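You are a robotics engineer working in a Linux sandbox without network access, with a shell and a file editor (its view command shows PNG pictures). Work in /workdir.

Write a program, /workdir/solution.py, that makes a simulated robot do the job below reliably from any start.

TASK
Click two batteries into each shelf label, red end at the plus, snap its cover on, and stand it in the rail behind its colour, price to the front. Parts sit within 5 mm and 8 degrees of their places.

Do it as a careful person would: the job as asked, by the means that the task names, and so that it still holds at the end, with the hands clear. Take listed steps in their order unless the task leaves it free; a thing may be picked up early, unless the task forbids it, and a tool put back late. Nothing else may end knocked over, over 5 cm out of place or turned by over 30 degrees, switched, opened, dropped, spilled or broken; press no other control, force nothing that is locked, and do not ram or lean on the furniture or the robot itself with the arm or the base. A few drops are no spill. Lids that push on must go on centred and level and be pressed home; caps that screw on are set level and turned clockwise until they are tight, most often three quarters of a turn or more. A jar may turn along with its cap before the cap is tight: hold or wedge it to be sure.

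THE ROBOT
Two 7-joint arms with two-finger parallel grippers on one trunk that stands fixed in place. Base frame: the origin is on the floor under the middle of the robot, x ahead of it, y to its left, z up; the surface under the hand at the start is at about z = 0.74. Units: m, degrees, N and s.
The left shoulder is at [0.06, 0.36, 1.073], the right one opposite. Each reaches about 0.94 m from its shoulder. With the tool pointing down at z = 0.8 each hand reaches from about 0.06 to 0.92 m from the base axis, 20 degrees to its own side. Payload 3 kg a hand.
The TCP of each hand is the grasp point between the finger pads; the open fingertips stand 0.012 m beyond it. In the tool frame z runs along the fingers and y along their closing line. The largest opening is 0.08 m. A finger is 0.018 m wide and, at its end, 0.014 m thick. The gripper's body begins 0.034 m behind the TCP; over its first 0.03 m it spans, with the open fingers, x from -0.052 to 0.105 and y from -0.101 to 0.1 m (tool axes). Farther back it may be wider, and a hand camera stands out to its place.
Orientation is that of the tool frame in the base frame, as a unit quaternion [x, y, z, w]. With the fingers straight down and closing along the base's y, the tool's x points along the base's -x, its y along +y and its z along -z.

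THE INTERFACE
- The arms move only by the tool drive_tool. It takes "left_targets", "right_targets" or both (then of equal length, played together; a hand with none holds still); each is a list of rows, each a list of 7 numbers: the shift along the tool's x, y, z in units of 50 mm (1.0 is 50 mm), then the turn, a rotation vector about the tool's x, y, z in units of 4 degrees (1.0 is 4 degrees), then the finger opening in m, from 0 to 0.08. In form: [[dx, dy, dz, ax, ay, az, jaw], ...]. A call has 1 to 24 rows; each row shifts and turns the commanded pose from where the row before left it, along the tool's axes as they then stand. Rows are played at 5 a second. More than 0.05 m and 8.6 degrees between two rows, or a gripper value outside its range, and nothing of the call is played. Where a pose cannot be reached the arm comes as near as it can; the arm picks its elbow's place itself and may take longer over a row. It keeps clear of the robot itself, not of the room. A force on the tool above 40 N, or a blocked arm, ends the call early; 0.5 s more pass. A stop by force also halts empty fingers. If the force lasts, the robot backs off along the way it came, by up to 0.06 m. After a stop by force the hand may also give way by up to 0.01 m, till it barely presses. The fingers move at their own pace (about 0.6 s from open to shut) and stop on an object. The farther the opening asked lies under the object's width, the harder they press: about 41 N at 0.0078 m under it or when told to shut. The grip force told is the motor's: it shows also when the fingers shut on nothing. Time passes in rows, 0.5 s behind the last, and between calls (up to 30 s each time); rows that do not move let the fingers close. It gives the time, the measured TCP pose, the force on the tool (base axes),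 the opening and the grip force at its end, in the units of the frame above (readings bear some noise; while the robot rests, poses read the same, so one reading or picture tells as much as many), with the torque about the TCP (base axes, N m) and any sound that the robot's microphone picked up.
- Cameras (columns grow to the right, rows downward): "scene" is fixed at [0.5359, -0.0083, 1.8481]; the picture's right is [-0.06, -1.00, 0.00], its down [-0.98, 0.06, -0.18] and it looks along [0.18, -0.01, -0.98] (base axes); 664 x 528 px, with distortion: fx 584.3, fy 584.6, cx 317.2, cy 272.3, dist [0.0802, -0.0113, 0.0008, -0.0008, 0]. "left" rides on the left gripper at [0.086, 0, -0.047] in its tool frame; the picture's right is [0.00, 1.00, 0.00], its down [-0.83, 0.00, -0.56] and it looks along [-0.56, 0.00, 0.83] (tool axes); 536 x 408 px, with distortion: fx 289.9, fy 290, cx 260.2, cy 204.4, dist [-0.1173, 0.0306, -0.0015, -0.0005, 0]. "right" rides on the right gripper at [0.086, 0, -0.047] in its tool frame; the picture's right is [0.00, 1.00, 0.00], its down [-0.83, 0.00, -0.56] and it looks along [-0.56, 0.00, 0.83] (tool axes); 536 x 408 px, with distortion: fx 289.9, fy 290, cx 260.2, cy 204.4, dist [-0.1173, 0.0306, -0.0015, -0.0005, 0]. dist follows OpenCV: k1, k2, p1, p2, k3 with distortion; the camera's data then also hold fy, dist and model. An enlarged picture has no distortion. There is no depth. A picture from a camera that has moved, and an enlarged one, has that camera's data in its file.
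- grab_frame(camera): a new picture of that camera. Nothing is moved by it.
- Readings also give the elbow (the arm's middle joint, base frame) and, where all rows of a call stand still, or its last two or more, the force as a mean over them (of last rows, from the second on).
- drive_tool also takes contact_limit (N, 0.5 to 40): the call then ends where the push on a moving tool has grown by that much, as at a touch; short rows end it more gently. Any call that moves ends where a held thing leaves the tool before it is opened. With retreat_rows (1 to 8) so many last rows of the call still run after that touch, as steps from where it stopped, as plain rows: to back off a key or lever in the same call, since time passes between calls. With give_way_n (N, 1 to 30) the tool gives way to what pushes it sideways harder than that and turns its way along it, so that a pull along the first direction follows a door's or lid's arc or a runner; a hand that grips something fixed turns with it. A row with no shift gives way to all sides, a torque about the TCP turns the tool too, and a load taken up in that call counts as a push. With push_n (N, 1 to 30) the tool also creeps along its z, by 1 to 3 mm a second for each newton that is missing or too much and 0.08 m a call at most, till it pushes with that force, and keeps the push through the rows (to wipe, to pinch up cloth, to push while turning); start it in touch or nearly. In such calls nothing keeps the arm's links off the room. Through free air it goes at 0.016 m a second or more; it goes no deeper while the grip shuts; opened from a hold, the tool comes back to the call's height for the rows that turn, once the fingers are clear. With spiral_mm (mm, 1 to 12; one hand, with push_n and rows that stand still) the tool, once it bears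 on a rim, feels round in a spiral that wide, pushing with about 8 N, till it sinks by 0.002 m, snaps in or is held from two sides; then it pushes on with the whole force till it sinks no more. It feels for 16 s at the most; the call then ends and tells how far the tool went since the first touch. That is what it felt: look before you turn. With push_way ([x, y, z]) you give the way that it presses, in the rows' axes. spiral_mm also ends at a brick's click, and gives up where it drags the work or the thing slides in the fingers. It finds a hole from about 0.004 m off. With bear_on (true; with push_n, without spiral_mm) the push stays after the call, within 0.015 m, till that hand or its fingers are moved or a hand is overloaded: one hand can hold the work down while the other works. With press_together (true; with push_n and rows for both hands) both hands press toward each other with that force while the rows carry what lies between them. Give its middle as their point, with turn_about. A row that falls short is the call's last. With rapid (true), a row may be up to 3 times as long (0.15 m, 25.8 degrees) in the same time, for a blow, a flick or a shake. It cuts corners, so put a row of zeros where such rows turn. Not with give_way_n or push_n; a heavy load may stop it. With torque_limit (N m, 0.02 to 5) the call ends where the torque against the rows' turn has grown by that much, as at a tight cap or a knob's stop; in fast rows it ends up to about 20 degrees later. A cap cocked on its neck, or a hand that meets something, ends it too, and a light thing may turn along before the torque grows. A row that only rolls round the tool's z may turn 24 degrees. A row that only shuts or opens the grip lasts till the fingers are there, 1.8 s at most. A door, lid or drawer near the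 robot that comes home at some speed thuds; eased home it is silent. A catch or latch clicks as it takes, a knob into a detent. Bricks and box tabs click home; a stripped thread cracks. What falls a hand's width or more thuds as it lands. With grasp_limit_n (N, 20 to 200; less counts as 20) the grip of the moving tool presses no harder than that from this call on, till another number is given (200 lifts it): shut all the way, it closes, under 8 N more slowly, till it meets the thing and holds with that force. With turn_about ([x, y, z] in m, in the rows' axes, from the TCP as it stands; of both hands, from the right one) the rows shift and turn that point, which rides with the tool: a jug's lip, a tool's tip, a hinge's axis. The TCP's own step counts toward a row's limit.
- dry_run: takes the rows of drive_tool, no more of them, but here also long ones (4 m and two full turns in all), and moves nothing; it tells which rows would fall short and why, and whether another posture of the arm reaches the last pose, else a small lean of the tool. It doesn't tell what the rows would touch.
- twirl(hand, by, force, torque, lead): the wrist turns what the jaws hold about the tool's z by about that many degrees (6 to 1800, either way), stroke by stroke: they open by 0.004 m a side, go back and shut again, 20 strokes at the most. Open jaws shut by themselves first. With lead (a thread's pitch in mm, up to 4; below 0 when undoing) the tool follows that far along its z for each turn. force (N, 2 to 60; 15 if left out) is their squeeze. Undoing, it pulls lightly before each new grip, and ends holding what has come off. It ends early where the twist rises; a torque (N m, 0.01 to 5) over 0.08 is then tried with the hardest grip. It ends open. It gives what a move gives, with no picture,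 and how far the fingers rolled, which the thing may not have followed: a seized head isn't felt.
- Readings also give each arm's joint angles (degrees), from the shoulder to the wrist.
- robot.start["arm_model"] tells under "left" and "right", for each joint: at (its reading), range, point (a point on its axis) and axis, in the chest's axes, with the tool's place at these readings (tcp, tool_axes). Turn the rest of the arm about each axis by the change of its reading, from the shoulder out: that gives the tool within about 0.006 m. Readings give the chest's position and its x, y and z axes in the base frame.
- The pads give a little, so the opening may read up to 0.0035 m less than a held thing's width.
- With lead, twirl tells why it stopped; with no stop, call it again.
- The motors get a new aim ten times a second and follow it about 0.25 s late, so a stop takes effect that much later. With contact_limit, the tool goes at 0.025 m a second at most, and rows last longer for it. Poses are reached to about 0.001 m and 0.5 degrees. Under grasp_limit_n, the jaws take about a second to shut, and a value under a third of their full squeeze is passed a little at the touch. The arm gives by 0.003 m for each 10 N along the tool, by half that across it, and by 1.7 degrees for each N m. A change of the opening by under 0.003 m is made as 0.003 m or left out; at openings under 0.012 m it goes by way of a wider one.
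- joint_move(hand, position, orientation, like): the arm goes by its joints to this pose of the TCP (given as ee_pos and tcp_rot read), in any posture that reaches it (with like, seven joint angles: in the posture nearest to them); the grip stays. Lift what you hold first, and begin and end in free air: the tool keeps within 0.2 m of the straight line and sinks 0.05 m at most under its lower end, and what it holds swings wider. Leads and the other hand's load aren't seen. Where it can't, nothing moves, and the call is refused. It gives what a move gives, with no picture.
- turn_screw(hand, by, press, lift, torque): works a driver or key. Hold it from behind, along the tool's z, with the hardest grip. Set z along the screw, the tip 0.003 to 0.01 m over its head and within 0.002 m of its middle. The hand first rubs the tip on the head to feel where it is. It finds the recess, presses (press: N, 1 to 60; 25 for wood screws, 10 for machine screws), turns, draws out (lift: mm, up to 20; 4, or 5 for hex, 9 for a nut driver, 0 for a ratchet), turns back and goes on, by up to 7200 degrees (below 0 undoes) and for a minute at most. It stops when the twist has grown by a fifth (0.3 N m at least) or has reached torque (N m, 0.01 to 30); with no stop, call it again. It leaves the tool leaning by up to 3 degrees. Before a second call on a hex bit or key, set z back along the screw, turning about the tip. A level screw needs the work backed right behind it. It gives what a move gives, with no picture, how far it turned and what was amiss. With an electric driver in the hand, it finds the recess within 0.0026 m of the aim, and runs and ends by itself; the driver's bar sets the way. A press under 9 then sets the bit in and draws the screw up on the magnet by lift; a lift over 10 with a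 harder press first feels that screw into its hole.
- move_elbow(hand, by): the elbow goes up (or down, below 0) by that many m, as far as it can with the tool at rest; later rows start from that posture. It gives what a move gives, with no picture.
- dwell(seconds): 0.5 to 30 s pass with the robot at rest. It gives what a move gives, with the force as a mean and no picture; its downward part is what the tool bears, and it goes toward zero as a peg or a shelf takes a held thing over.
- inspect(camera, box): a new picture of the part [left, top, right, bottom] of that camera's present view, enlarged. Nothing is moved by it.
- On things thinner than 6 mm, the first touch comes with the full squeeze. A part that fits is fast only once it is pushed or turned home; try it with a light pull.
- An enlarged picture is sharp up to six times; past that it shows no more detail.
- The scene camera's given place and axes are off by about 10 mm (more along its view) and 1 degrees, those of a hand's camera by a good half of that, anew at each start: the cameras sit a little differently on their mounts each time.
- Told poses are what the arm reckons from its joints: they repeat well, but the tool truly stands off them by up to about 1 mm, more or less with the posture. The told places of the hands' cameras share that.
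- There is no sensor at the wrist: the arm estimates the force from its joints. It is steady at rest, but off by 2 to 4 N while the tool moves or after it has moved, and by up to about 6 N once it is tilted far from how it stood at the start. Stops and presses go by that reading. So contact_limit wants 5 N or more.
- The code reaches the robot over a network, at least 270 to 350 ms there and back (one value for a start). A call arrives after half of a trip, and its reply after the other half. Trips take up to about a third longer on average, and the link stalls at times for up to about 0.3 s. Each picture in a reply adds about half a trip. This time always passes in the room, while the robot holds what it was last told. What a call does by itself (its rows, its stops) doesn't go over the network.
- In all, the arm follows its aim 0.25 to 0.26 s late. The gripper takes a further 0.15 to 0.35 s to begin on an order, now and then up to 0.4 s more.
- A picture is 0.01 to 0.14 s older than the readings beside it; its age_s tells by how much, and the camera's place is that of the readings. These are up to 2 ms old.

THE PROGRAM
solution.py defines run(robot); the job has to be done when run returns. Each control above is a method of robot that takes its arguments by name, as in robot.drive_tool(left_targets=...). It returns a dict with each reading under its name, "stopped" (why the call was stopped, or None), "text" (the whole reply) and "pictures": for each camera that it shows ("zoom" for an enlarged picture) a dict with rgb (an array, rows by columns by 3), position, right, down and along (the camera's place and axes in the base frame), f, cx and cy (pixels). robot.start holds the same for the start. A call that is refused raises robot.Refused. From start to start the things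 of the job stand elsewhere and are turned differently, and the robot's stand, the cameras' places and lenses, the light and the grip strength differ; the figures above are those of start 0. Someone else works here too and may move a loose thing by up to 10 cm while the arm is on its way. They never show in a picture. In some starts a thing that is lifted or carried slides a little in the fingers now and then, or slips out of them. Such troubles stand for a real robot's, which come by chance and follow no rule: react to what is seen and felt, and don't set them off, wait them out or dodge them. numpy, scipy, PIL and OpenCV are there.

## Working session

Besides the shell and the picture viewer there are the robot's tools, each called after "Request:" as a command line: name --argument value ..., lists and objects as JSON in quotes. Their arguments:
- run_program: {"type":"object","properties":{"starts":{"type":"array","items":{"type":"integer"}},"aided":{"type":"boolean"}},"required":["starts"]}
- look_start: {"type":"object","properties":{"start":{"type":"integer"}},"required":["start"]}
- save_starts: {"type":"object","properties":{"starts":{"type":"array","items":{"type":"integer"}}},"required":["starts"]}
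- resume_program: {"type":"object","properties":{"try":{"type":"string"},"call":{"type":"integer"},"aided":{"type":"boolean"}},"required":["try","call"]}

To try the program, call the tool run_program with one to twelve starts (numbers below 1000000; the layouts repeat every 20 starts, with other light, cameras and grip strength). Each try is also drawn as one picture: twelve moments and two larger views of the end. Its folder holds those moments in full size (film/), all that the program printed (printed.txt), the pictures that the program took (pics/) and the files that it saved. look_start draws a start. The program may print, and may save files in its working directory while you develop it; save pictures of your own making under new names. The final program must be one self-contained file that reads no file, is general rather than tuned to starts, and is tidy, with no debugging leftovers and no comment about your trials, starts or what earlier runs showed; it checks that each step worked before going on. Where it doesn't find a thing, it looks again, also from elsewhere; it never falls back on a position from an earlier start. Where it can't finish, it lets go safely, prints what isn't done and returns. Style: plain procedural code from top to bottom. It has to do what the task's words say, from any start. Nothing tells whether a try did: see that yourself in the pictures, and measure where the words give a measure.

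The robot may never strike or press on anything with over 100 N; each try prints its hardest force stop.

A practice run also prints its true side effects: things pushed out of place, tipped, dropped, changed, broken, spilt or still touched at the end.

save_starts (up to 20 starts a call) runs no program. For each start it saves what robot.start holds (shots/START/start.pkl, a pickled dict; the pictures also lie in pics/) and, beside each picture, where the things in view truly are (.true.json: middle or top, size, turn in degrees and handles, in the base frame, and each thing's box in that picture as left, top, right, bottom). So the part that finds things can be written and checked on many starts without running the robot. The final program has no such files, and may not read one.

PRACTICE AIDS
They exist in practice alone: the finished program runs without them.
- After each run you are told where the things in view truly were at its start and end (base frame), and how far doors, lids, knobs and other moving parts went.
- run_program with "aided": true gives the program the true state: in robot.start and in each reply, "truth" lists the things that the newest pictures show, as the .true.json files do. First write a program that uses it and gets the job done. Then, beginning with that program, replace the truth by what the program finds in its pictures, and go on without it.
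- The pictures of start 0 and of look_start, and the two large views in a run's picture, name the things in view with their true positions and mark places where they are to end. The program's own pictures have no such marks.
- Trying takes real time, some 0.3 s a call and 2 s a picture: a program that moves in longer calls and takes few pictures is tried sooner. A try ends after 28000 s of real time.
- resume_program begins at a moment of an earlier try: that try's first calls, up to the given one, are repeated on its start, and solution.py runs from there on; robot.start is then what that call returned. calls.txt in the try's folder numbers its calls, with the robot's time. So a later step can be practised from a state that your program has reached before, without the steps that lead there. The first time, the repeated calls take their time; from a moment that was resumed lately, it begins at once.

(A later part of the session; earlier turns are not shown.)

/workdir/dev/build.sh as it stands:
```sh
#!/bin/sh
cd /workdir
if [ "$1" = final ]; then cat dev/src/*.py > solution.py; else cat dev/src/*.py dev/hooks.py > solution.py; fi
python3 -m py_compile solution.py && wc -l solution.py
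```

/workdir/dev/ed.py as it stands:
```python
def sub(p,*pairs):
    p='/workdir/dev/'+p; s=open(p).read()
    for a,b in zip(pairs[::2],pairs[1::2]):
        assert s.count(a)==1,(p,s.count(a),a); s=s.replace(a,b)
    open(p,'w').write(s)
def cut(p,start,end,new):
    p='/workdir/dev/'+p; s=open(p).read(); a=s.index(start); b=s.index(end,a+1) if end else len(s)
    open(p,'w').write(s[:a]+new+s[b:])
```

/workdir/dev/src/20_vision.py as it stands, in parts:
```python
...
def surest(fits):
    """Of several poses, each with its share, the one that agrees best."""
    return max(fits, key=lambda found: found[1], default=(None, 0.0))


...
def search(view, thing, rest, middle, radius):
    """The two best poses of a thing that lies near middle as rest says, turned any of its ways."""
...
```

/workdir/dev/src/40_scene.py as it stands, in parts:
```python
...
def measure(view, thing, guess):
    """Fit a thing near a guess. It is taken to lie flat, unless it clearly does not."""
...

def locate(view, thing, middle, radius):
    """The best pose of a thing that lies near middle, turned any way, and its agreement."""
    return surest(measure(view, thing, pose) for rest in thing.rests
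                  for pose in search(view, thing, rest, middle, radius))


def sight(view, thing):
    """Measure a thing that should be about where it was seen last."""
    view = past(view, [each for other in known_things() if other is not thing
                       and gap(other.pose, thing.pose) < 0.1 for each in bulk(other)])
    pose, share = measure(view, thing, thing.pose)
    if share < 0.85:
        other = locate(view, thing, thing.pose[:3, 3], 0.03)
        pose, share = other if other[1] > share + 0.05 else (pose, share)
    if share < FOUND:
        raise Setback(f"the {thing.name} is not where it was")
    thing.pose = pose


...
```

```bash
cd /workdir/dev/src; cat 50_steps.py
```

```text
# ------------------------------------------------------------------ handling

def fit_for(hand, pose, opening, others):
    """How well a hand can work at a pose, by reach and room; below 0 it cannot."""
    board = box(*S.board, (0, S.board_top - 0.001))
    table = box((0, 2), (-2, 2), (0, S.board_top - BOARD_THICKNESS - 0.001))
    room = clearance(moved(finger_boxes(opening) + palm_boxes(), pose), others + [board, table])
    return min(1.0, ease(hand, pose), room / 0.003)


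def best_way(things, seats, hands, grasps=None):
    """The hand and grasp that best take one of these things to one of these seats."""
    best = Record(score=-np.inf, margin=-np.inf)
    for thing in things:
        others = obstacles(thing)
        for hand, grasp in product(hands, sorted(grasps or thing.grasps, key=lambda each: each.cost)):
            goal = thing.pose @ grasp.pose
            cost = grasp.cost + norm(goal[:3, 3] - hand.shoulder)
            if goal[2, 2] > -0.5 or 1 - cost < best.score:
                continue
            cost += 0.5 * sum(alike(goal, earlier, 0.002, 8) for earlier in S.tried)
            taking = fit_for(hand, goal, grasp.width + GAPE, others)
            for seat in seats if taking > 0 else ():
                end = seat @ grasp.pose
                margin = min(taking, fit_for(hand, end, grasp.width + RELEASE, others))
                spins = [bearing(hand, pose)[1] for pose in (hand.pose, goal, end)]
                score = (margin - cost - gap(thing.pose, seat) - np.abs(np.diff(spins)).sum() / 3000
                         - np.degrees(norm(bearing(hand, end)[0])) / 60)
                if margin > 0 and score > best.score:
                    best = Record(score=score, margin=margin, hand=hand, thing=thing, grasp=grasp, seat=seat)
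    return best if best.margin > 0 else None


def viewpoint(goal):
    """From here the camera sees what lies at a goal, past the fingers and what they hold."""
    return frame(z=0.055) @ goal @ frame(-0.025)


def examine(hand, thing, goal):
    """Measure a thing from close by, and return the view."""
    travel(hand, viewpoint(goal))
    view = look(hand, thing)
    sight(view, thing)
    return view


def pick_up(way, seats, hands, grasps=None):
    """Look at a thing closely and take it; returns the way as it then is best."""
    for _ in range(3):
        hand, thing, goal = way.hand, way.thing, way.thing.pose @ way.grasp.pose
        make_room_for(hand)
        hand.opening = way.grasp.width + GAPE
        examine(hand, thing, goal)
        way = best_way([thing], seats, hands, grasps)
        if way is None:
            raise Setback(f"no hand can take the {thing.name}")
        if way.hand is hand and alike(goal, thing.pose @ way.grasp.pose, 0.02, 25):
            break
    else:
        raise Setback(f"the {thing.name} does not stay in one place")
    S.tried.append(thing.pose @ way.grasp.pose)
    take(hand, thing, way.grasp, (0, 0, -1))
    thing.origin = thing.pose
    if thing.name == "battery" and abs(thing.pose[2, 3] - S.board_top - CRADLE_AXIS) < 1e-6:
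        S.cradles += moved([box((-0.012, 0.012), (-0.009, 0.009), (-CRADLE_AXIS, -0.0065))], thing.pose)
    move(hand, frame(z=0.02) @ hand.pose, stride=0.008)
    return way


def take(hand, thing, grasp, way):
    hand.opening = grasp.width + GAPE
    if feel_to(hand, thing.pose @ grasp.pose, way) > 0.002:
        raise Setback(f"the fingers met something on the way to the {thing.name}")
    grip(hand, 0.0)
    if not grasp.width - 0.004 < hand.width < grasp.width + 0.002:
        grip(hand, grasp.width + GAPE)
        raise Setback(f"the fingers did not close on the {thing.name}")
    hand.load, hand.hold, hand.span = thing, inv(grasp.pose), grasp.width


def check_load(hand, view):
    """Measure how the held thing sits between the fingers."""
    thing = hand.load
    model = placed(cover_model() if thing.name == "cover" else thing.model, hand.hold)
    pose, share = fit(view, model, view.tool, (0.003, 0.0003, 0.001), (0.3, 3, 0.3))
    if share < 0.8:
        slid = surest(fit(view, model, view.tool @ frame(x, pitch=pitch),
                          (0.004, 0.0003, 0.003), (0.3, 6, 0.3))
                      for x in (-0.006, 0, 0.006) for pitch in (-10, 0, 10))
        pose, share = slid if slid[1] > share + 0.1 else (pose, share)
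    if share < 0.35:
        raise Setback(f"the {thing.name} does not sit in the fingers as it should")
    hand.hold = inv(view.tool) @ pose @ hand.hold
    thing.pose = view.tool @ hand.hold


def let_go(hand):
    hand.load.pose = hand.pose @ hand.hold
    hand.load = None
    grip(hand, hand.span + RELEASE)


def set_down(hand, seat):
    """Lower the held thing to just over its seat, and let it go there."""
    thing, goal = hand.load, frame(z=0.0008) @ seat @ inv(hand.hold)
    if ease(hand, goal) < -0.2 or feel_to(hand, goal) > 0.003:
        raise Setback(f"the {thing.name} cannot be set down")
    let_go(hand)
    thing.pose = seat
    move(hand, frame(z=0.016) @ hand.pose, stride=0.006)


def press_home(hand, home, way_in):
    """Press with shut fingers towards their pose at home, harder each time, until there is a snap."""
    hand.opening = 0.0
    move(hand, frame(z=way_in + 0.003) @ home, rest=True)
    unloaded = hand.push
    drive(hand, [frame(z=-0.004) @ home], 0.0012)
    for _ in range(7):
        if S.snapped or hand.push - unloaded > 30:
            break
        drive(hand, [frame(z=hand.pose[2, 3] - home[2, 3] - 0.0022) @ home], 0.0012)
    drive(hand, [frame(z=0.02) @ hand.pose], 0.008)


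def pass_on(label, giver, taker, grasp):
    """One hand holds a label tipped in the air, and the other takes it from there."""
    meeting = frame(min(label.origin[0, 3], label.tag.pose[0, 3] - 0.13),
                    np.clip(label.origin[1, 3], -0.3, 0.1), S.board_top + 0.11, yaw=90, pitch=55)
    travel(giver, meeting @ inv(giver.hold))
    label.pose = giver.pose @ giver.hold
    taker.opening = 0.08
    travel(taker, meeting @ grasp.pose @ frame(z=-0.06))
    view = past(look(taker, label), moved(finger_boxes(giver.width), giver.pose))
    label.pose, share = surest(
        fit(view, label.model, label.pose @ frame(pitch=pitch), (0.005,) * 3, (3, 5, 3), 0.006)
        for pitch in (0, -10, 10))
    if share < 0.4:
        raise Setback(f"the {label.name} is not in the {giver.name} hand as it should be")
    take(taker, label, grasp, (label.pose @ grasp.pose)[:3, 2])
    giver.load = None
    grip(giver, PLATE[1] + 2 * GAPE)
    drive(giver, [giver.pose @ frame(z=-0.08)], 0.02)
    park(giver)


def back_grasp():
    """How the left hand holds a covered label."""
    return Record(pose=pointing(0.003, 0, 0.0172, 180), width=PLATE[1], cost=0.0)


def head_grasp(label, lean=None):
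    """How the right hand holds a label for the rail; it leans more the farther it has to reach."""
    distance = norm(standing_pose(label)[:2, 3] - S.right.shoulder[:2])
    lean = lean or np.interp(distance, (0.72, 0.77, 0.81, 0.87), (12, 15, 22, 33))
    return Record(pose=frame(-0.029, 0, 0.005, pitch=-90) @ pointing(lean=lean), width=PLATE[1], cost=0.0)


def recover():
    """Lift the hands, put back what they still hold, and take them out of the way."""
    for hand in S.hands:
        hanging = hand.load and (hand.pose @ hand.hold)[2, 0] < -0.9
        if not hand.parked and (hanging or hand.pose[2, 2] < -0.8):
            drive(hand, [raised(hand.pose, 0.16 if hanging else 0.067)], 0.015)
        elif not hand.parked and not hand.load:
            drive(hand, [hand.pose @ frame(z=-0.06)], 0.015)
    check_grips()
    if S.right.load and (S.right.load.origin @ inv(S.right.hold))[2, 2] > -0.5:
        pass_on(S.right.load, S.right, S.left, back_grasp())
    for hand in sorted(S.hands, key=lambda each: each.load is not None):
        if hand.load:
            goal = frame(z=0.001) @ hand.load.origin @ inv(hand.hold)
            travel(hand, viewpoint(goal))
            feel_to(hand, goal)
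            let_go(hand)
            move(hand, frame(z=0.016) @ hand.pose, stride=0.006)
        park(hand)


# ---------------------------------------------------------------- laying out

def for_the_rail(label, place):
    """The hand and grasp with which a covered label at this place starts for the rail."""
    return (S.right, head_grasp(label, 45)) if face_up(place) else (S.left, back_grasp())


def comfort(thing, place, others):
    """How well a thing at this place suits its next step; below 0 it does not."""
    if thing in S.labels and thing.covered:
        hand, grasp = for_the_rail(thing, place)
        ends = [place, standing_pose(thing)] if face_up(place) else [place]
        return min(fit_for(hand, end @ grasp.pose, grasp.width + GAPE, others) for end in ends) - 0.3
    zone = [box((-0.060, 0.045), (-0.052, 0.052), (0.002, 0.045)),
            box((-0.125, 0.110), (-0.108, 0.108), (0.045, 0.1))]
    margins = [clearance(moved(zone, place), others) / 0.01, inside_board(place) / 0.03 - 1.7]
    if thing in S.labels:
        margins += [ease(S.right, place @ pointing(z=0.02))]
        margins += [ease(S.left, place @ pointing(z=0.02, spin=spin)) for spin in (90, 180, 270)]
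    return min(margins)


def lay_out(thing):
    """Lay a thing at a free place near by that suits its next step; tells whether that was possible."""
    others = obstacles(thing)
    rest, yaws = (FACE_UP, (0, 30, 150, 180)) if face_up(thing.pose) else (thing.rests[0], (90, 60, 120))
    rest = thing.rests[-1] if thing.name == "battery" else rest
    places = [(frame(x, y, S.board_top, yaw) @ rest, yaws.index(yaw))
              for x in np.arange(S.board[0, 0] + 0.06, S.board[0].mean(), 0.02)
              for y in np.arange(S.board[1].mean() - 0.22, S.board[1].mean() + 0.22, 0.02) for yaw in yaws]
    rated = [(comfort(thing, place, others), place, rank) for place, rank in places
             if inside_board(place) > 0.05]
    rated.sort(key=lambda each: gap(each[1], thing.pose) + 0.15 * each[2] - min(each[0], 1.5))
    for place in [place for suits, place, _ in rated if suits > 0.2][:40]:
        way = best_way([thing], [place], S.hands)
        if way and way.margin > 0.25:
            way = pick_up(way, [place], S.hands)
            travel(way.hand, viewpoint(place @ way.grasp.pose))
            check_load(way.hand, look(way.hand, thing))
            set_down(way.hand, place)
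            return True
    return False


def slide_clear(thing):
    """Slide a thing that no hand can take towards free room, with the fingertips on its top."""
    others, points = obstacles(thing), carry(thing.pose, thing.model.edges["point"])

    def room(shift):
        return sum(min(0.03, clearance(moved(bulk(thing), frame(*shift * part)), others),
                       inside_board(frame(*shift * part) @ thing.pose)) for part in (0.3, 0.6, 1))

    shift = frame(*max((0.04 * frame(yaw=yaw)[:3, 0] for yaw in range(0, 360, 20)), key=room))
    tips = frame(*thing.pose[:2, 3], points[:, 2].max())
    ways = [(hand, tips @ pointing(spin=spin, lean=lean) @ frame(z=-FINGERTIP))
            for lean in (0, 20) for hand in S.hands for spin in range(0, 360, 30)]
    margins = [min(fit_for(hand, each, 0, others) for each in (pose, shift @ pose)) for hand, pose in ways]
    if max(margins) > 0:
        hand, pose = ways[np.argmax(margins)]
        make_room_for(hand)
        hand.opening = 0.0
        travel(hand, frame(z=0.03) @ pose)
        feel_to(hand, frame(z=0.001) @ pose)
        drive(hand, [hand.pose], rest=True, push_n=5)
        drive(hand, [shift @ hand.pose], 0.004, push_n=5)
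        move(hand, frame(z=0.02) @ hand.pose, stride=0.008)
    raise Setback(f"no hand could take the {thing.name} where it lay")


# ------------------------------------------------------------------- the job

def choose_label():
    """The label to work on next, laid out for the work if need be."""
    labels = [label for label in S.labels if not label.done and label.pose is not None]
    if not labels:
        raise Setback("a label is not in sight")
    labels.sort(key=lambda label: (-len(label.filled) - label.covered, -label.pose[1, 3]))
    for label in labels:
        level = abs(label.pose[2, 2]) > 0.995
        if level and comfort(label, label.pose, obstacles(label)) >= 0 or lay_out(label):
            return label
    slide_clear(labels[0])


def add_part(label, parts, seats, top, way_in):
    """Lay one of the loose parts over a seat of the label, and press it home."""
    if not parts:
        raise Setback("a part is not in sight")
    S.snapped = False
    seats = [label.pose @ frame(z=way_in) @ seat for seat in seats]
    way = best_way(parts, seats, S.hands)
    if way is None and any(lay_out(part) for part in parts):
        way = best_way(parts, seats, S.hands)
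    if way is None:
        slide_clear(parts[0])
    way = pick_up(way, seats, S.hands)
    hand, part, seat = way.hand, way.thing, inv(label.pose) @ way.seat
    travel(hand, viewpoint(way.seat @ way.grasp.pose))
    view = look(hand, part, label)
    check_load(hand, view)
    sight(view, label)
    set_down(hand, label.pose @ seat)
    home = pointing(*part.pose[:2, 3], label.pose[2, 3] + top + FINGERTIP, bearing(hand, hand.pose)[1])
    press_home(hand, home, way_in)
    if not S.snapped:
        raise Setback(f"the {part.name} did not snap in")
    parts.remove(part)
    return hand, home


def check_parts(hand, label, home):
    """Look at a label, and strike off the parts that it is seen to lack."""
    hand.opening = 0.08
    view = examine(hand, label, home)
    share = agreement(view, label.model, label.pose)
    for filled in ([0, 1], [0], [1], []):
        if (set(filled) <= set(label.filled)
                and agreement(view, label_model(label.tone, filled), label.pose) > share + 0.1):
            equip(label, filled, False)
            raise Setback(f"a part has come off the {label.name}")


def add_battery(label):
    bay = min({0, 1} - set(label.filled))
    seats = [battery_seat(bay) @ frame(roll=roll) for roll in (0, 12, -12)]
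    hand, home = add_part(label, S.batteries, seats, PLATE[2] + 2 * BATTERY_RADIUS, BATTERY_REST)
    check_parts(hand, equip(label, label.filled + [bay], False), home)


def add_cover(label):
    seats = [cover_seat() @ frame(yaw=yaw) for yaw in (0, 180)]
    hand, home = add_part(label, S.covers, seats, PLATE[2] + COVER[2], COVER_REST)
    check_parts(hand, equip(label, label.filled, True), home)


def take_by_the_head(label):
    """Get a label into the right hand; one that lies on its face is lifted and passed by the left."""
    hand, grasp = for_the_rail(label, label.pose)
    way = best_way([label], [label.pose], [hand], [grasp])
    if way is None:
        raise Setback(f"no hand can take the {label.name}")
    pick_up(way, [label.pose], [hand], [grasp])
    S.popped = False
    if hand is S.left:
        pass_on(label, S.left, S.right, head_grasp(label))
    else:
        move(hand, raised(hand.pose, 0.12), stride=0.02)
    if S.popped:
        raise Setback(f"a part has come off the {label.name}")


def find_pocket(label):
    """Find the rail again from well in front of it, then bring the label over its pocket."""
    hand, tag = S.right, label.tag
    move(hand, frame(*-0.07 * tag.pose[:2, 0], 0.09) @ standing_pose(label) @ inv(hand.hold),
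         stride=0.025, rest=True)
    view = look(hand)
    read_rail([past(view, bulk(label))])
    goal = standing_pose(label) @ inv(hand.hold)
    move(hand, frame(*-0.04 * tag.pose[:2, 0], 0.04) @ goal, frame(z=0.028) @ goal,
         stride=0.02, rest=True)
    view = look(hand, label, tag)
    check_load(hand, view)
    sight(view, tag)


def stand_in_rail(label):
    hand = S.right
    find_pocket(label)
    goal = frame(z=0.001) @ standing_pose(label) @ inv(hand.hold)
    if feel_to(hand, goal, distance=0.02) > 0.003:
        note(S.robot.drive_tool(right_targets=[[0, 0, 0, 0, 0, 0, hand.opening]] * 2,
                                push_n=6, spiral_mm=3, push_way=(-hand.pose[2, :3]).tolist()))
        check_grips()
    if hand.pose[2, 3] - goal[2, 3] > 0.003:
        raise Setback(f"the {label.name} does not go into its pocket")
    let_go(hand)
    move(hand, hand.pose @ frame(z=-0.03), stride=0.008)


def check_standing(label):
    """Look at a pocket from in front, and note whether its label stands in it."""
    hand, tag = S.right, label.tag
    label.pose, label.done, hand.opening = standing_pose(label), False, 0.08
    make_room_for(hand)
    travel(hand, label.pose @ head_grasp(label).pose @ frame(0.02, 0, -0.072))
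    view = look(hand, label, tag)
    sight(view, tag)
    pose, share = fit(past(view, bulk(tag)), label.model, standing_pose(label), (0.003,) * 3, (2, 4, 2))
    if share < FOUND or not alike(pose, standing_pose(label), 0.0045, 7):
        raise Setback(f"the {label.name} does not stand in the rail")
    label.done = True


def work():
    for label in S.labels:
        if label.covered and label.pose is None:
            check_standing(label)
    while not all(label.done for label in S.labels):
        label = choose_label()
        while len(label.filled) < 2:
            add_battery(label)
        if not label.covered:
            add_cover(label)
        take_by_the_head(label)
        stand_in_rail(label)
        check_standing(label)
    for label in S.labels:
        check_standing(label)


def begin(robot):
    S.robot, S.snapped, S.popped = robot, False, False
    S.board, S.board_top, S.orders = None, TABLE_TOP + BOARD_THICKNESS, list(permutations(COLOURS))
    S.left, S.right = S.hands = [
        Record(name=name, side=side, shoulder=np.array([0.06, 0.36 * side, 1.073]), opening=0.08,
               load=None, parked=False, level=None, gains=None)
        for name, side in (("left", 1), ("right", -1))]
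    S.labels = [new_label(colour) for colour in COLOURS]
    S.batteries, S.covers, S.cradles, S.tried = [], [], [], []
    note(robot.start)
    for hand in S.hands:
        hand.first_joints, hand.whole = hand.joints, plain_view(robot.start["pictures"][hand.name])
        hand.mount = inv(hand.pose) @ hand.whole.camera


def finish():
    """Leave the hands empty and clear; what cannot be put back is lowered to the board."""
    try:
        recover()
    except (Setback, S.robot.Refused):
        for hand in S.hands:
            if hand.load:
                drive(hand, [frame(z=S.board_top - hand.pose[2, 3]) @ hand.pose], 0.005, contact_limit=6)
                let_go(hand)
            drive(hand, [raised(hand.pose, 0.2)], 0.015)


def run(robot):
    begin(robot)
    for round_number in range(ROUNDS):
        try:
            if round_number:
                recover()
            survey(round_number)
            work()
            break
        except (Setback, robot.Refused) as setback:
            print(f"Looking again: {setback}.")
    finish()
    for label in S.labels:
        if not label.done:
            print(f"Not done: the {label.name} has {len(label.filled)} batteries and "
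                  f"{'its' if label.covered else 'no'} cover, and does not stand in the rail.")
```

```bash
cd /workdir/dev; python3 - <<'E'
from ed import *
cut('src/40_scene.py','def locate(','def sight(','''def locate(view, thing, middle, radius):
    """The best pose of a thing that lies near middle, and its agreement; its usual rest comes first."""
    best = None, 0.0
    for rest in thing.rests:
        found = surest(measure(view, thing, pose) for pose in search(view, thing, rest, middle, radius))
        best = found if found[1] > best[1] + 0.1 else best
    return best


''')
E
sh build.sh; cat t18.py; cat lib.py
```

```text
1437 solution.py
exec(open('lib.py').read())
class R: pass
def init(s):
    r=R(); r.start=pickle.load(open('/workdir/shots/%d/start.pkl'%s,'rb')); begin(r)
def offline(run,ns,ref,state={},cal=True):
    init(run[1]%20); views=[]
    for n in ns:
        v=ld(run,n); v.hand=getattr(S,v.d['hand']); v.hand.mount=v.d['mount']; views.append(v)
    if cal:
        for n in range(ref,ref+30):
            v=ld(run,n); getattr(S,v.d['hand']).mount=v.d['mount']
    else: S.board_top=0.748
    for v in views: v.camera=v.tool@v.hand.mount
    for l in S.labels:
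        if l.tone in state: equip(l,*state[l.tone][:2]); l.done=state[l.tone][2]
    t=time.time(); find_board(views); read_scene(views)
    print(run,ns,'cal' if cal else 'raw','%.1fs'%(time.time()-t),S.orders[0] if len(S.orders)==1 else 'open','batt',len(S.batteries),'labels',[l.pose is not None for l in S.labels],'covers',[six(c.pose)[:4].round().tolist() for c in S.covers],'rail',six(S.labels[1].tag.pose)[:4])
if __name__=='__main__':
    for run in ((18,8),(18,10),(12,0),(12,13)):
        offline(run,(1,2,3,4),25)
    D=([0,1],True,True)
    for n in (65,69,73): offline((18,8),range(n,n+4),40,dict(yellow=D,teal=D,pink=([0,1],False,False)))
    import re
    for run in ((18,8),(18,10)):
        L=open('/workdir/runs/%03d_start%d/log.txt'%run).read()
        for m in re.finditer(r'== stand_in_rail (\w+) label\n(?:.*\n)*?.*look (\d+)',L):
            init(run[1]); v=ld(run,int(m.group(2))); l=S.labels[COLOURS.index(m.group(1))]; equip(l,[0,1],True); l.pose=v.tool@v.d['hold']; S.orders=[('teal','yellow','pink')]
            f=surest; sh=[]
            try: read_rail([past(v,bulk(l))]); r=Record(model=joined([placed(x.tag.model,x.tag.pose) for x in S.labels])); print(run,m.group(1),six(S.labels[1].tag.pose),agreement(past(v,bulk(l)),r.model,frame()))
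            except Setback as e: print(run,m.group(1),e)
import glob,sys,pickle,time
sys.path.insert(0,'/workdir/dev')
from mont import mont
for _f in sorted(glob.glob('/workdir/dev/src/*.py')): exec(compile(open(_f).read(),_f,'exec'))
np.set_printoptions(precision=2,suppress=True,linewidth=170)
def overlay(view,items,text=''):
    im=np.clip(255*(np.clip(view.rgb,0,255)/255)**0.8,0,255).astype(np.uint8)[:,:,::-1].copy()
    for model,pose in items:
        m=match_edges(view,model,pose,0.001)
        if m is None: continue
        ok=m.found&(np.abs(misfit(view,m,pose))<2.5)
        for p,o in zip(project(view,carry(pose,m.points)),ok):
            cv2.circle(im,(int(p[0]*16),int(p[1]*16)),20,(0,255,0) if o else (0,0,255),-1,cv2.LINE_AA,4)
    cv2.putText(im,text,(4,16),0,0.55,(0,255,255),1,cv2.LINE_AA)
    return im
def toneimg(view):
    pal=np.array([[200,120,255],[0,230,255],[200,200,0],[0,0,255],[255,60,0],[70,70,70],[90,90,90],[60,130,60]])
    return np.clip(view.tones@pal,0,255).astype(np.uint8)
def six(T): return np.r_[T[:3,3]*1000,Rotation.from_matrix(T[:3,:3]).as_euler('ZYX',degrees=True)]
def ld(run,n):
    import os
    d=glob.glob('/workdir/runs/%03d_*'%run)[0] if isinstance(run,int) else '/workdir/runs/%03d_start%d'%run; v=pickle.load(open(d+'/v%03d.pkl'%n,'rb')); S.board_top=v['top']; S.board=v['board']
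    view=make_view(v['pic'],v['tool']@v['mount'],v['gains'],grown(moved(finger_boxes(v['width']),v['tool']),0.0015))
    view.tool=v['tool']; view.d=v; view.things={}
    for k,p in v['things']: view.things.setdefault(k,p)
    return view
def crop(im,view,pts,pad=25,size=420):
    p=project(view,np.asarray(pts)); c=(p.min(0)+p.max(0))/2; r=(p.max(0)-p.min(0)).max()/2+pad
    M=np.array([[size/2/r,0,size/2-c[0]*size/2/r],[0,size/2/r,size/2-c[1]*size/2/r]])
    return cv2.warpAffine(im,M,(size,size),flags=cv2.INTER_CUBIC),M
def zoomed(view,items,text='',size=420):
    im=np.clip(255*(np.clip(view.d['pic']['rgb'],0,255)/255)**0.8,0,255).astype(np.uint8)[:,:,::-1].copy()
    im,M=crop(im,view,np.vstack([carry(p,m.edges['point']) for m,p in items]),12,size)
    for model,pose in items:
        m=match_edges(view,model,pose,0.001)
        if m is None: continue
        ok=m.found&(np.abs(misfit(view,m,pose))<2.5)
        for p,o in zip(project(view,carry(pose,m.points))@M[:,:2].T+M[:,2],ok):
            cv2.circle(im,(int(p[0]*16),int(p[1]*16)),18,(0,255,0) if o else (0,0,255),-1,cv2.LINE_AA,4)
    cv2.putText(im,text,(4,16),0,0.55,(0,255,255),1,cv2.LINE_AA)
    return im

def raw(view,text='',w=536):
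    im=np.clip(255*(np.clip(view.d['pic']['rgb'],0,255)/255)**0.8,0,255).astype(np.uint8)[:,:,::-1].copy()
    k=min(w/im.shape[1],w*408/536/im.shape[0]); im=cv2.resize(im,None,fx=k,fy=k,interpolation=cv2.INTER_AREA)
    out=np.zeros((int(w*408/536)+1,w+1,3),np.uint8); out[:im.shape[0],:im.shape[1]]=im
    cv2.putText(out,text,(4,16),0,0.55,(0,255,255),1,cv2.LINE_AA); return out
def grid(ims,cols,path='/workdir/m1.png'):
    h=max(i.shape[0] for i in ims); w=max(i.shape[1] for i in ims); rows=-(-len(ims)//cols)
    out=np.zeros((h*rows,w*cols,3),np.uint8)
    for k,i in enumerate(ims): out[k//cols*h:k//cols*h+i.shape[0],k%cols*w:k%cols*w+i.shape[1]]=i
    cv2.imwrite(path,out)
def show(run,ns,cols=3,w=420,path='/workdir/m1.png'):
    grid([raw(ld(run,n),str(n),w) for n in ns],cols,path)
```

Request:
run_program --starts '[11,19,8,10,13,5]' --aided true

```text
start 11: the program ran to its end; ended at 762 s after 401 calls; force stops 0; side effects: none; picture: runs/020_start11/film.png
truly, at the start (base frame, m): shelf label middle [0.586, -0.36, 0.755], turned 90.0 degrees; shelf label middle [0.589, -0.162, 0.755], turned 167.0 degrees; shelf label middle [0.601, -0.25, 0.755], turned 86.0 degrees; battery middle [0.713, 0.11, 0.761], turned -90.0 degrees; battery middle [0.713, 0.01, 0.761], turned 90.0 degrees; battery cover middle [0.723, -0.51, 0.755], turned -90.0 degrees; battery middle [0.633, 0.11, 0.761], turned 90.0 degrees; battery middle [0.633, 0.01, 0.761], turned -90.0 degrees; battery cover middle [0.641, -0.586, 0.755], turned -131.0 degrees; battery middle [0.553, 0.11, 0.761], turned -90.0 degrees; battery middle [0.553, 0.01, 0.761], turned 90.0 degrees; battery cover middle [0.543, -0.51, 0.755], turned -90.0 degrees; green kit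 board middle [0.633, -0.25, 0.749], turned -90.0 degrees; label rail middle [0.728, -0.25, 0.761], turned -90.0 degrees; shelf label leaflet middle [0.956, -0.318, 0.873], turned -99.0 degrees
truly, at the end (base frame, m): shelf label middle [0.733, -0.155, 0.798], turned 90.0 degrees; shelf label middle [0.733, -0.25, 0.798], turned 90.0 degrees; shelf label middle [0.734, -0.344, 0.798], turned 90.0 degrees; battery middle [0.739, -0.155, 0.795], turned 90.0 degrees; battery middle [0.74, -0.155, 0.816], turned 90.0 degrees; battery cover middle [0.742, -0.344, 0.806], turned -90.0 degrees; battery middle [0.739, -0.344, 0.795], turned 90.0 degrees; battery middle [0.74, -0.344, 0.816], turned 90.0 degrees; battery cover middle [0.741, -0.155, 0.806], turned -90.0 degrees; battery middle [0.739, -0.25, 0.795], turned 90.0 degrees; battery middle [0.74, -0.25, 0.816], turned 90.0 degrees; battery cover middle [0.742, -0.25, 0.805], turned -90.0 degrees; green kit board middle [0.633, -0.25, 0.749], turned -90.0 degrees; label rail middle [0.728, -0.25, 0.761], turned -90.0 degrees
calls 401 looks 67 time 762.1 cpu 64

start 19: the program ran to its end; ended at 904 s after 468 calls; force stops 0; side effects: none; picture: runs/020_start19/film.png
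truly, at the start (base frame, m): shelf label middle [0.686, -0.26, 0.755], turned 90.0 degrees; shelf label middle [0.7, -0.066, 0.755], turned -178.0 degrees; shelf label middle [0.686, -0.15, 0.755], turned 90.0 degrees; battery middle [0.813, 0.21, 0.761], turned -90.0 degrees; battery middle [0.813, 0.11, 0.761], turned 90.0 degrees; battery cover middle [0.823, -0.41, 0.755], turned -90.0 degrees; battery middle [0.733, 0.21, 0.761], turned 90.0 degrees; battery middle [0.733, 0.11, 0.761], turned -90.0 degrees; battery cover middle [0.743, -0.539, 0.755], turned -104.0 degrees; battery middle [0.653, 0.21, 0.761], turned -90.0 degrees; battery middle [0.653, 0.11, 0.761], turned 90.0 degrees; battery cover middle [0.643, -0.41, 0.755], turned -90.0 degrees; green kit board middle [0.733, -0.15, 0.749], turned -90.0 degrees; label rail middle [0.828, -0.15, 0.761], turned -90.0 degrees
truly, at the end (base frame, m): shelf label middle [0.832, -0.054, 0.798], turned 90.0 degrees; shelf label middle [0.833, -0.15, 0.798], turned 90.0 degrees; shelf label middle [0.833, -0.245, 0.798], turned 90.0 degrees; battery cover middle [0.841, -0.245, 0.805], turned -90.0 degrees; battery cover middle [0.84, -0.054, 0.806], turned -90.0 degrees; battery cover middle [0.841, -0.15, 0.805], turned -90.0 degrees
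Looking again: the pink label has slipped out of the right hand.
Looking again: the pink label has slipped out of the right hand.
calls 468 looks 79 time 903.5 cpu 78

start 8: the program ran to its end; ended at 833 s after 423 calls; force stops 0; side effects: none; picture: runs/020_start8/film.png
truly, at the start (base frame, m): shelf label middle [0.487, -0.182, 0.755], turned -87.0 degrees; shelf label middle [0.505, 0.046, 0.755], turned -20.0 degrees; shelf label middle [0.486, -0.1, 0.755], turned 90.0 degrees; battery middle [0.613, 0.26, 0.761], turned -90.0 degrees; battery middle [0.613, 0.16, 0.761], turned 90.0 degrees; battery cover middle [0.605, -0.351, 0.755], turned -13.0 degrees; battery middle [0.533, 0.26, 0.761], turned 90.0 degrees; battery middle [0.533, 0.16, 0.761], turned -90.0 degrees; battery cover middle [0.523, -0.511, 0.755], turned 32.0 degrees; battery middle [0.453, 0.26, 0.761], turned -90.0 degrees; battery middle [0.453, 0.16, 0.761], turned 90.0 degrees; battery cover middle [0.443, -0.36, 0.755], turned -90.0 degrees; label rail middle [0.628, -0.1, 0.761], turned -90.0 degrees; green kit board middle [0.533, -0.1, 0.749], turned -90.0 degrees; shelf label leaflet middle [0.856, -0.01, 0.873], turned -81.0 degrees
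truly, at the end (base frame, m): shelf label middle [0.633, -0.005, 0.798], turned 90.0 degrees; shelf label middle [0.633, -0.099, 0.798], turned 90.0 degrees; shelf label middle [0.633, -0.195, 0.798], turned 90.0 degrees; battery middle [0.639, -0.005, 0.795], turned 90.0 degrees; battery middle [0.64, -0.005, 0.816], turned 90.0 degrees; battery cover middle [0.641, -0.195, 0.806], turned -90.0 degrees; battery middle [0.639, -0.195, 0.795], turned 90.0 degrees; battery middle [0.64, -0.195, 0.816], turned 90.0 degrees; battery cover middle [0.641, -0.005, 0.806], turned -90.0 degrees; battery middle [0.639, -0.099, 0.795], turned 90.0 degrees; battery middle [0.64, -0.099, 0.816], turned 90.0 degrees; battery cover middle [0.641, -0.099, 0.806], turned -90.0 degrees; green kit board middle [0.533, -0.1, 0.749], turned -90.0 degrees; security tag middle [0.448, -0.79, 0.75], turned -110.0 degrees
Looking again: the pink label is not where it was.
calls 423 looks 74 time 832.7 cpu 75

start 10: the program ran to its end; ended at 799 s after 412 calls; force stops 0; side effects: none; picture: runs/020_start10/film.png
truly, at the start (base frame, m): shelf label middle [0.586, -0.21, 0.755], turned 90.0 degrees; shelf label middle [0.575, -0.015, 0.755], turned -79.0 degrees; shelf label middle [0.586, -0.1, 0.755], turned 90.0 degrees; battery middle [0.713, 0.26, 0.761], turned -90.0 degrees; battery middle [0.713, 0.16, 0.761], turned 90.0 degrees; battery cover middle [0.723, -0.36, 0.755], turned -90.0 degrees; battery middle [0.633, 0.26, 0.761], turned 90.0 degrees; battery middle [0.633, 0.16, 0.761], turned -90.0 degrees; battery cover middle [0.62, -0.4, 0.755], turned 178.0 degrees; battery middle [0.553, 0.26, 0.761], turned -90.0 degrees; battery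 middle [0.553, 0.16, 0.761], turned 90.0 degrees; battery cover middle [0.543, -0.36, 0.755], turned -90.0 degrees; green kit board middle [0.633, -0.1, 0.749], turned -90.0 degrees; label rail middle [0.728, -0.1, 0.761], turned -90.0 degrees; shelf label leaflet middle [0.959, -0.177, 0.873], turned -89.0 degrees
truly, at the end (base frame, m): shelf label middle [0.734, -0.005, 0.798], turned 90.0 degrees; shelf label middle [0.734, -0.101, 0.798], turned 90.0 degrees; shelf label middle [0.733, -0.195, 0.798], turned 90.0 degrees; battery middle [0.739, -0.195, 0.795], turned 90.0 degrees; battery middle [0.74, -0.195, 0.816], turned 90.0 degrees; battery cover middle [0.742, -0.195, 0.806], turned -90.0 degrees; battery cover middle [0.742, -0.005, 0.806], turned 90.0 degrees; battery cover middle [0.742, -0.101, 0.806], turned -90.0 degrees
Looking again: no hand could take the teal label where it lay.
calls 412 looks 71 time 798.9 cpu 81

start 13: the program ran to its end; ended at 742 s after 401 calls; force stops 0; side effects: none; picture: runs/020_start13/film.png
truly, at the start (base frame, m): shelf label middle [0.536, -0.21, 0.755], turned 90.0 degrees; shelf label middle [0.536, 0.01, 0.755], turned 90.0 degrees; shelf label middle [0.536, -0.1, 0.755], turned 90.0 degrees; battery middle [0.663, 0.26, 0.761], turned -90.0 degrees; battery middle [0.663, 0.16, 0.761], turned 90.0 degrees; battery cover middle [0.673, -0.36, 0.755], turned -90.0 degrees; battery middle [0.583, 0.26, 0.761], turned 90.0 degrees; battery middle [0.583, 0.16, 0.761], turned -90.0 degrees; battery cover middle [0.567, -0.467, 0.755], turned -173.0 degrees; battery middle [0.503, 0.26, 0.761], turned -90.0 degrees; battery middle [0.503, 0.16, 0.761], turned 90.0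 degrees; battery cover middle [0.493, -0.36, 0.755], turned -90.0 degrees; green kit board middle [0.583, -0.1, 0.749], turned -90.0 degrees; label rail middle [0.678, -0.1, 0.761], turned -90.0 degrees; shelf label leaflet middle [0.921, -0.101, 0.873], turned -100.0 degrees
truly, at the end (base frame, m): shelf label middle [0.683, -0.005, 0.798], turned 90.0 degrees; shelf label middle [0.683, -0.1, 0.798], turned 90.0 degrees; shelf label middle [0.683, -0.195, 0.798], turned 90.0 degrees; battery middle [0.689, -0.005, 0.795], turned 90.0 degrees; battery middle [0.69, -0.005, 0.816], turned 90.0 degrees; battery cover middle [0.691, -0.005, 0.806], turned -90.0 degrees; battery middle [0.689, -0.195, 0.795], turned 90.0 degrees; battery middle [0.689, -0.1, 0.795], turned 90.0 degrees; battery cover middle [0.691, -0.195, 0.806], turned 90.0 degrees; battery middle [0.69, -0.195, 0.816], turned 90.0 degrees; battery middle [0.69, -0.1, 0.816], turned 90.0 degrees; battery cover middle [0.691, -0.1, 0.806], turned -90.0 degrees; security tag middle [0.498, -0.79, 0.75], turned -110.0 degrees; green kit board middle [0.583, -0.1, 0.749], turned -90.0 degrees
calls 401 looks 67 time 742.1 cpu 50

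start 5: the program ran to its end; ended at 761 s after 401 calls; force stops 0; side effects: none; picture: runs/020_start5/film.png
truly, at the start (base frame, m): shelf label middle [0.586, -0.26, 0.755], turned 90.0 degrees; shelf label middle [0.596, -0.054, 0.755], turned -2.0 degrees; shelf label middle [0.586, -0.15, 0.755], turned 90.0 degrees; battery middle [0.713, 0.21, 0.761], turned -90.0 degrees; battery middle [0.713, 0.11, 0.761], turned 90.0 degrees; battery cover middle [0.732, -0.427, 0.755], turned 31.0 degrees; battery middle [0.633, 0.21, 0.761], turned 90.0 degrees; battery middle [0.633, 0.11, 0.761], turned -90.0 degrees; battery cover middle [0.634, -0.453, 0.755], turned 15.0 degrees; battery middle [0.553, 0.21, 0.761], turned -90.0 degrees; battery middle [0.553, 0.11, 0.761], turned 90.0 degrees; battery cover middle [0.543, -0.41, 0.755], turned -90.0 degrees; green kit board middle [0.633, -0.15, 0.749], turned -90.0 degrees; label rail middle [0.728, -0.15, 0.761], turned -90.0 degrees
truly, at the end (base frame, m): shelf label middle [0.733, -0.055, 0.798], turned 90.0 degrees; shelf label middle [0.733, -0.151, 0.798], turned 90.0 degrees; shelf label middle [0.733, -0.246, 0.798], turned 90.0 degrees; battery middle [0.739, -0.055, 0.795], turned 90.0 degrees; battery middle [0.74, -0.055, 0.816], turned 90.0 degrees; battery cover middle [0.741, -0.055, 0.806], turned -90.0 degrees; battery middle [0.739, -0.246, 0.795], turned 90.0 degrees; battery middle [0.74, -0.246, 0.816], turned 90.0 degrees; battery cover middle [0.741, -0.246, 0.806], turned -90.0 degrees; battery middle [0.739, -0.15, 0.795], turned 90.0 degrees; battery middle [0.74, -0.15, 0.816], turned 90.0 degrees; battery cover middle [0.741, -0.15, 0.806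], turned -90.0 degrees; green kit board middle [0.633, -0.15, 0.749], turned -90.0 degrees
calls 401 looks 67 time 760.4 cpu 57
```

```bash
cd /workdir; grep -n "SETBACK\|==\|thud\|left the tool" runs/020_start19/log.txt | cut -c1-200; echo; grep -n "SETBACK\|thud" runs/020_start8/log.txt runs/020_start10/log.txt| cut -c1-200
```

```text
1:[0 0s] == survey 
49:[39 91s] == lay_out yellow label
60:[56 140s] == add_battery yellow label
83:[82 185s] == add_battery yellow label
102:[103 222s] == add_cover yellow label
125:[130 270s] == take_by_the_head yellow label
139:[151 317s] == stand_in_rail yellow label
146:[161 335s] == check_standing yellow label
151:[163 337s] == lay_out teal label
162:[179 362s] == add_battery teal label
181:[202 401s] == add_battery teal label
200:[223 437s] == add_cover teal label
224:[250 484s] == take_by_the_head teal label
238:[271 529s] == stand_in_rail teal label
245:[281 548s] == check_standing teal label
250:[283 550s] == lay_out pink label
257:[292 565s]   * drive_tool ['right_targets'] stopped in row 7 (right hand): the held thing left the tool; the commanded pose is now the measured one ['stopped in row 7 (right hand): the held thing 
258:[292 565s] !! SETBACK the pink label has slipped out of the right hand [0.99, 0.93]
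259:[292 565s] == recover 
261:[294 571s] == survey 
276:[303 587s] == lay_out pink label
287:[319 619s] == add_battery pink label
306:[341 659s] == add_battery pink label
325:[362 693s] == add_cover pink label
348:[389 741s] == take_by_the_head pink label
362:[410 788s] == stand_in_rail pink label
363:[411 793s]   * drive_tool ['right_targets'] stopped in row 17 (right hand): the held thing left the tool; the commanded pose is now the measured one ['heard: thud', 'stopped in row 17 (right hand)
364:[411 793s] !! SETBACK the pink label has slipped out of the right hand [1.0, 1.0, 0.87, 0.87, 0.87]
365:[411 793s] == recover 
367:[413 798s] == survey 
379:[422 814s] == lay_out pink label
390:[438 850s] == take_by_the_head pink label
397:[447 864s] == stand_in_rail pink label
404:[458 884s] == check_standing pink label
409:[460 886s] == check_standing pink label
414:[462 889s] == check_standing yellow label
419:[464 891s] == check_standing teal label
424:[466 894s] == recover 

runs/020_start8/log.txt:12:[19 40s] !! SETBACK the pink label is not where it was [0.23, 0.22, 0.98, 0.51, 0.99, 0.51]
runs/020_start10/log.txt:249:[276 535s] !! SETBACK no hand could take the teal label where it lay [1.0, 1.0, 0.82]
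```

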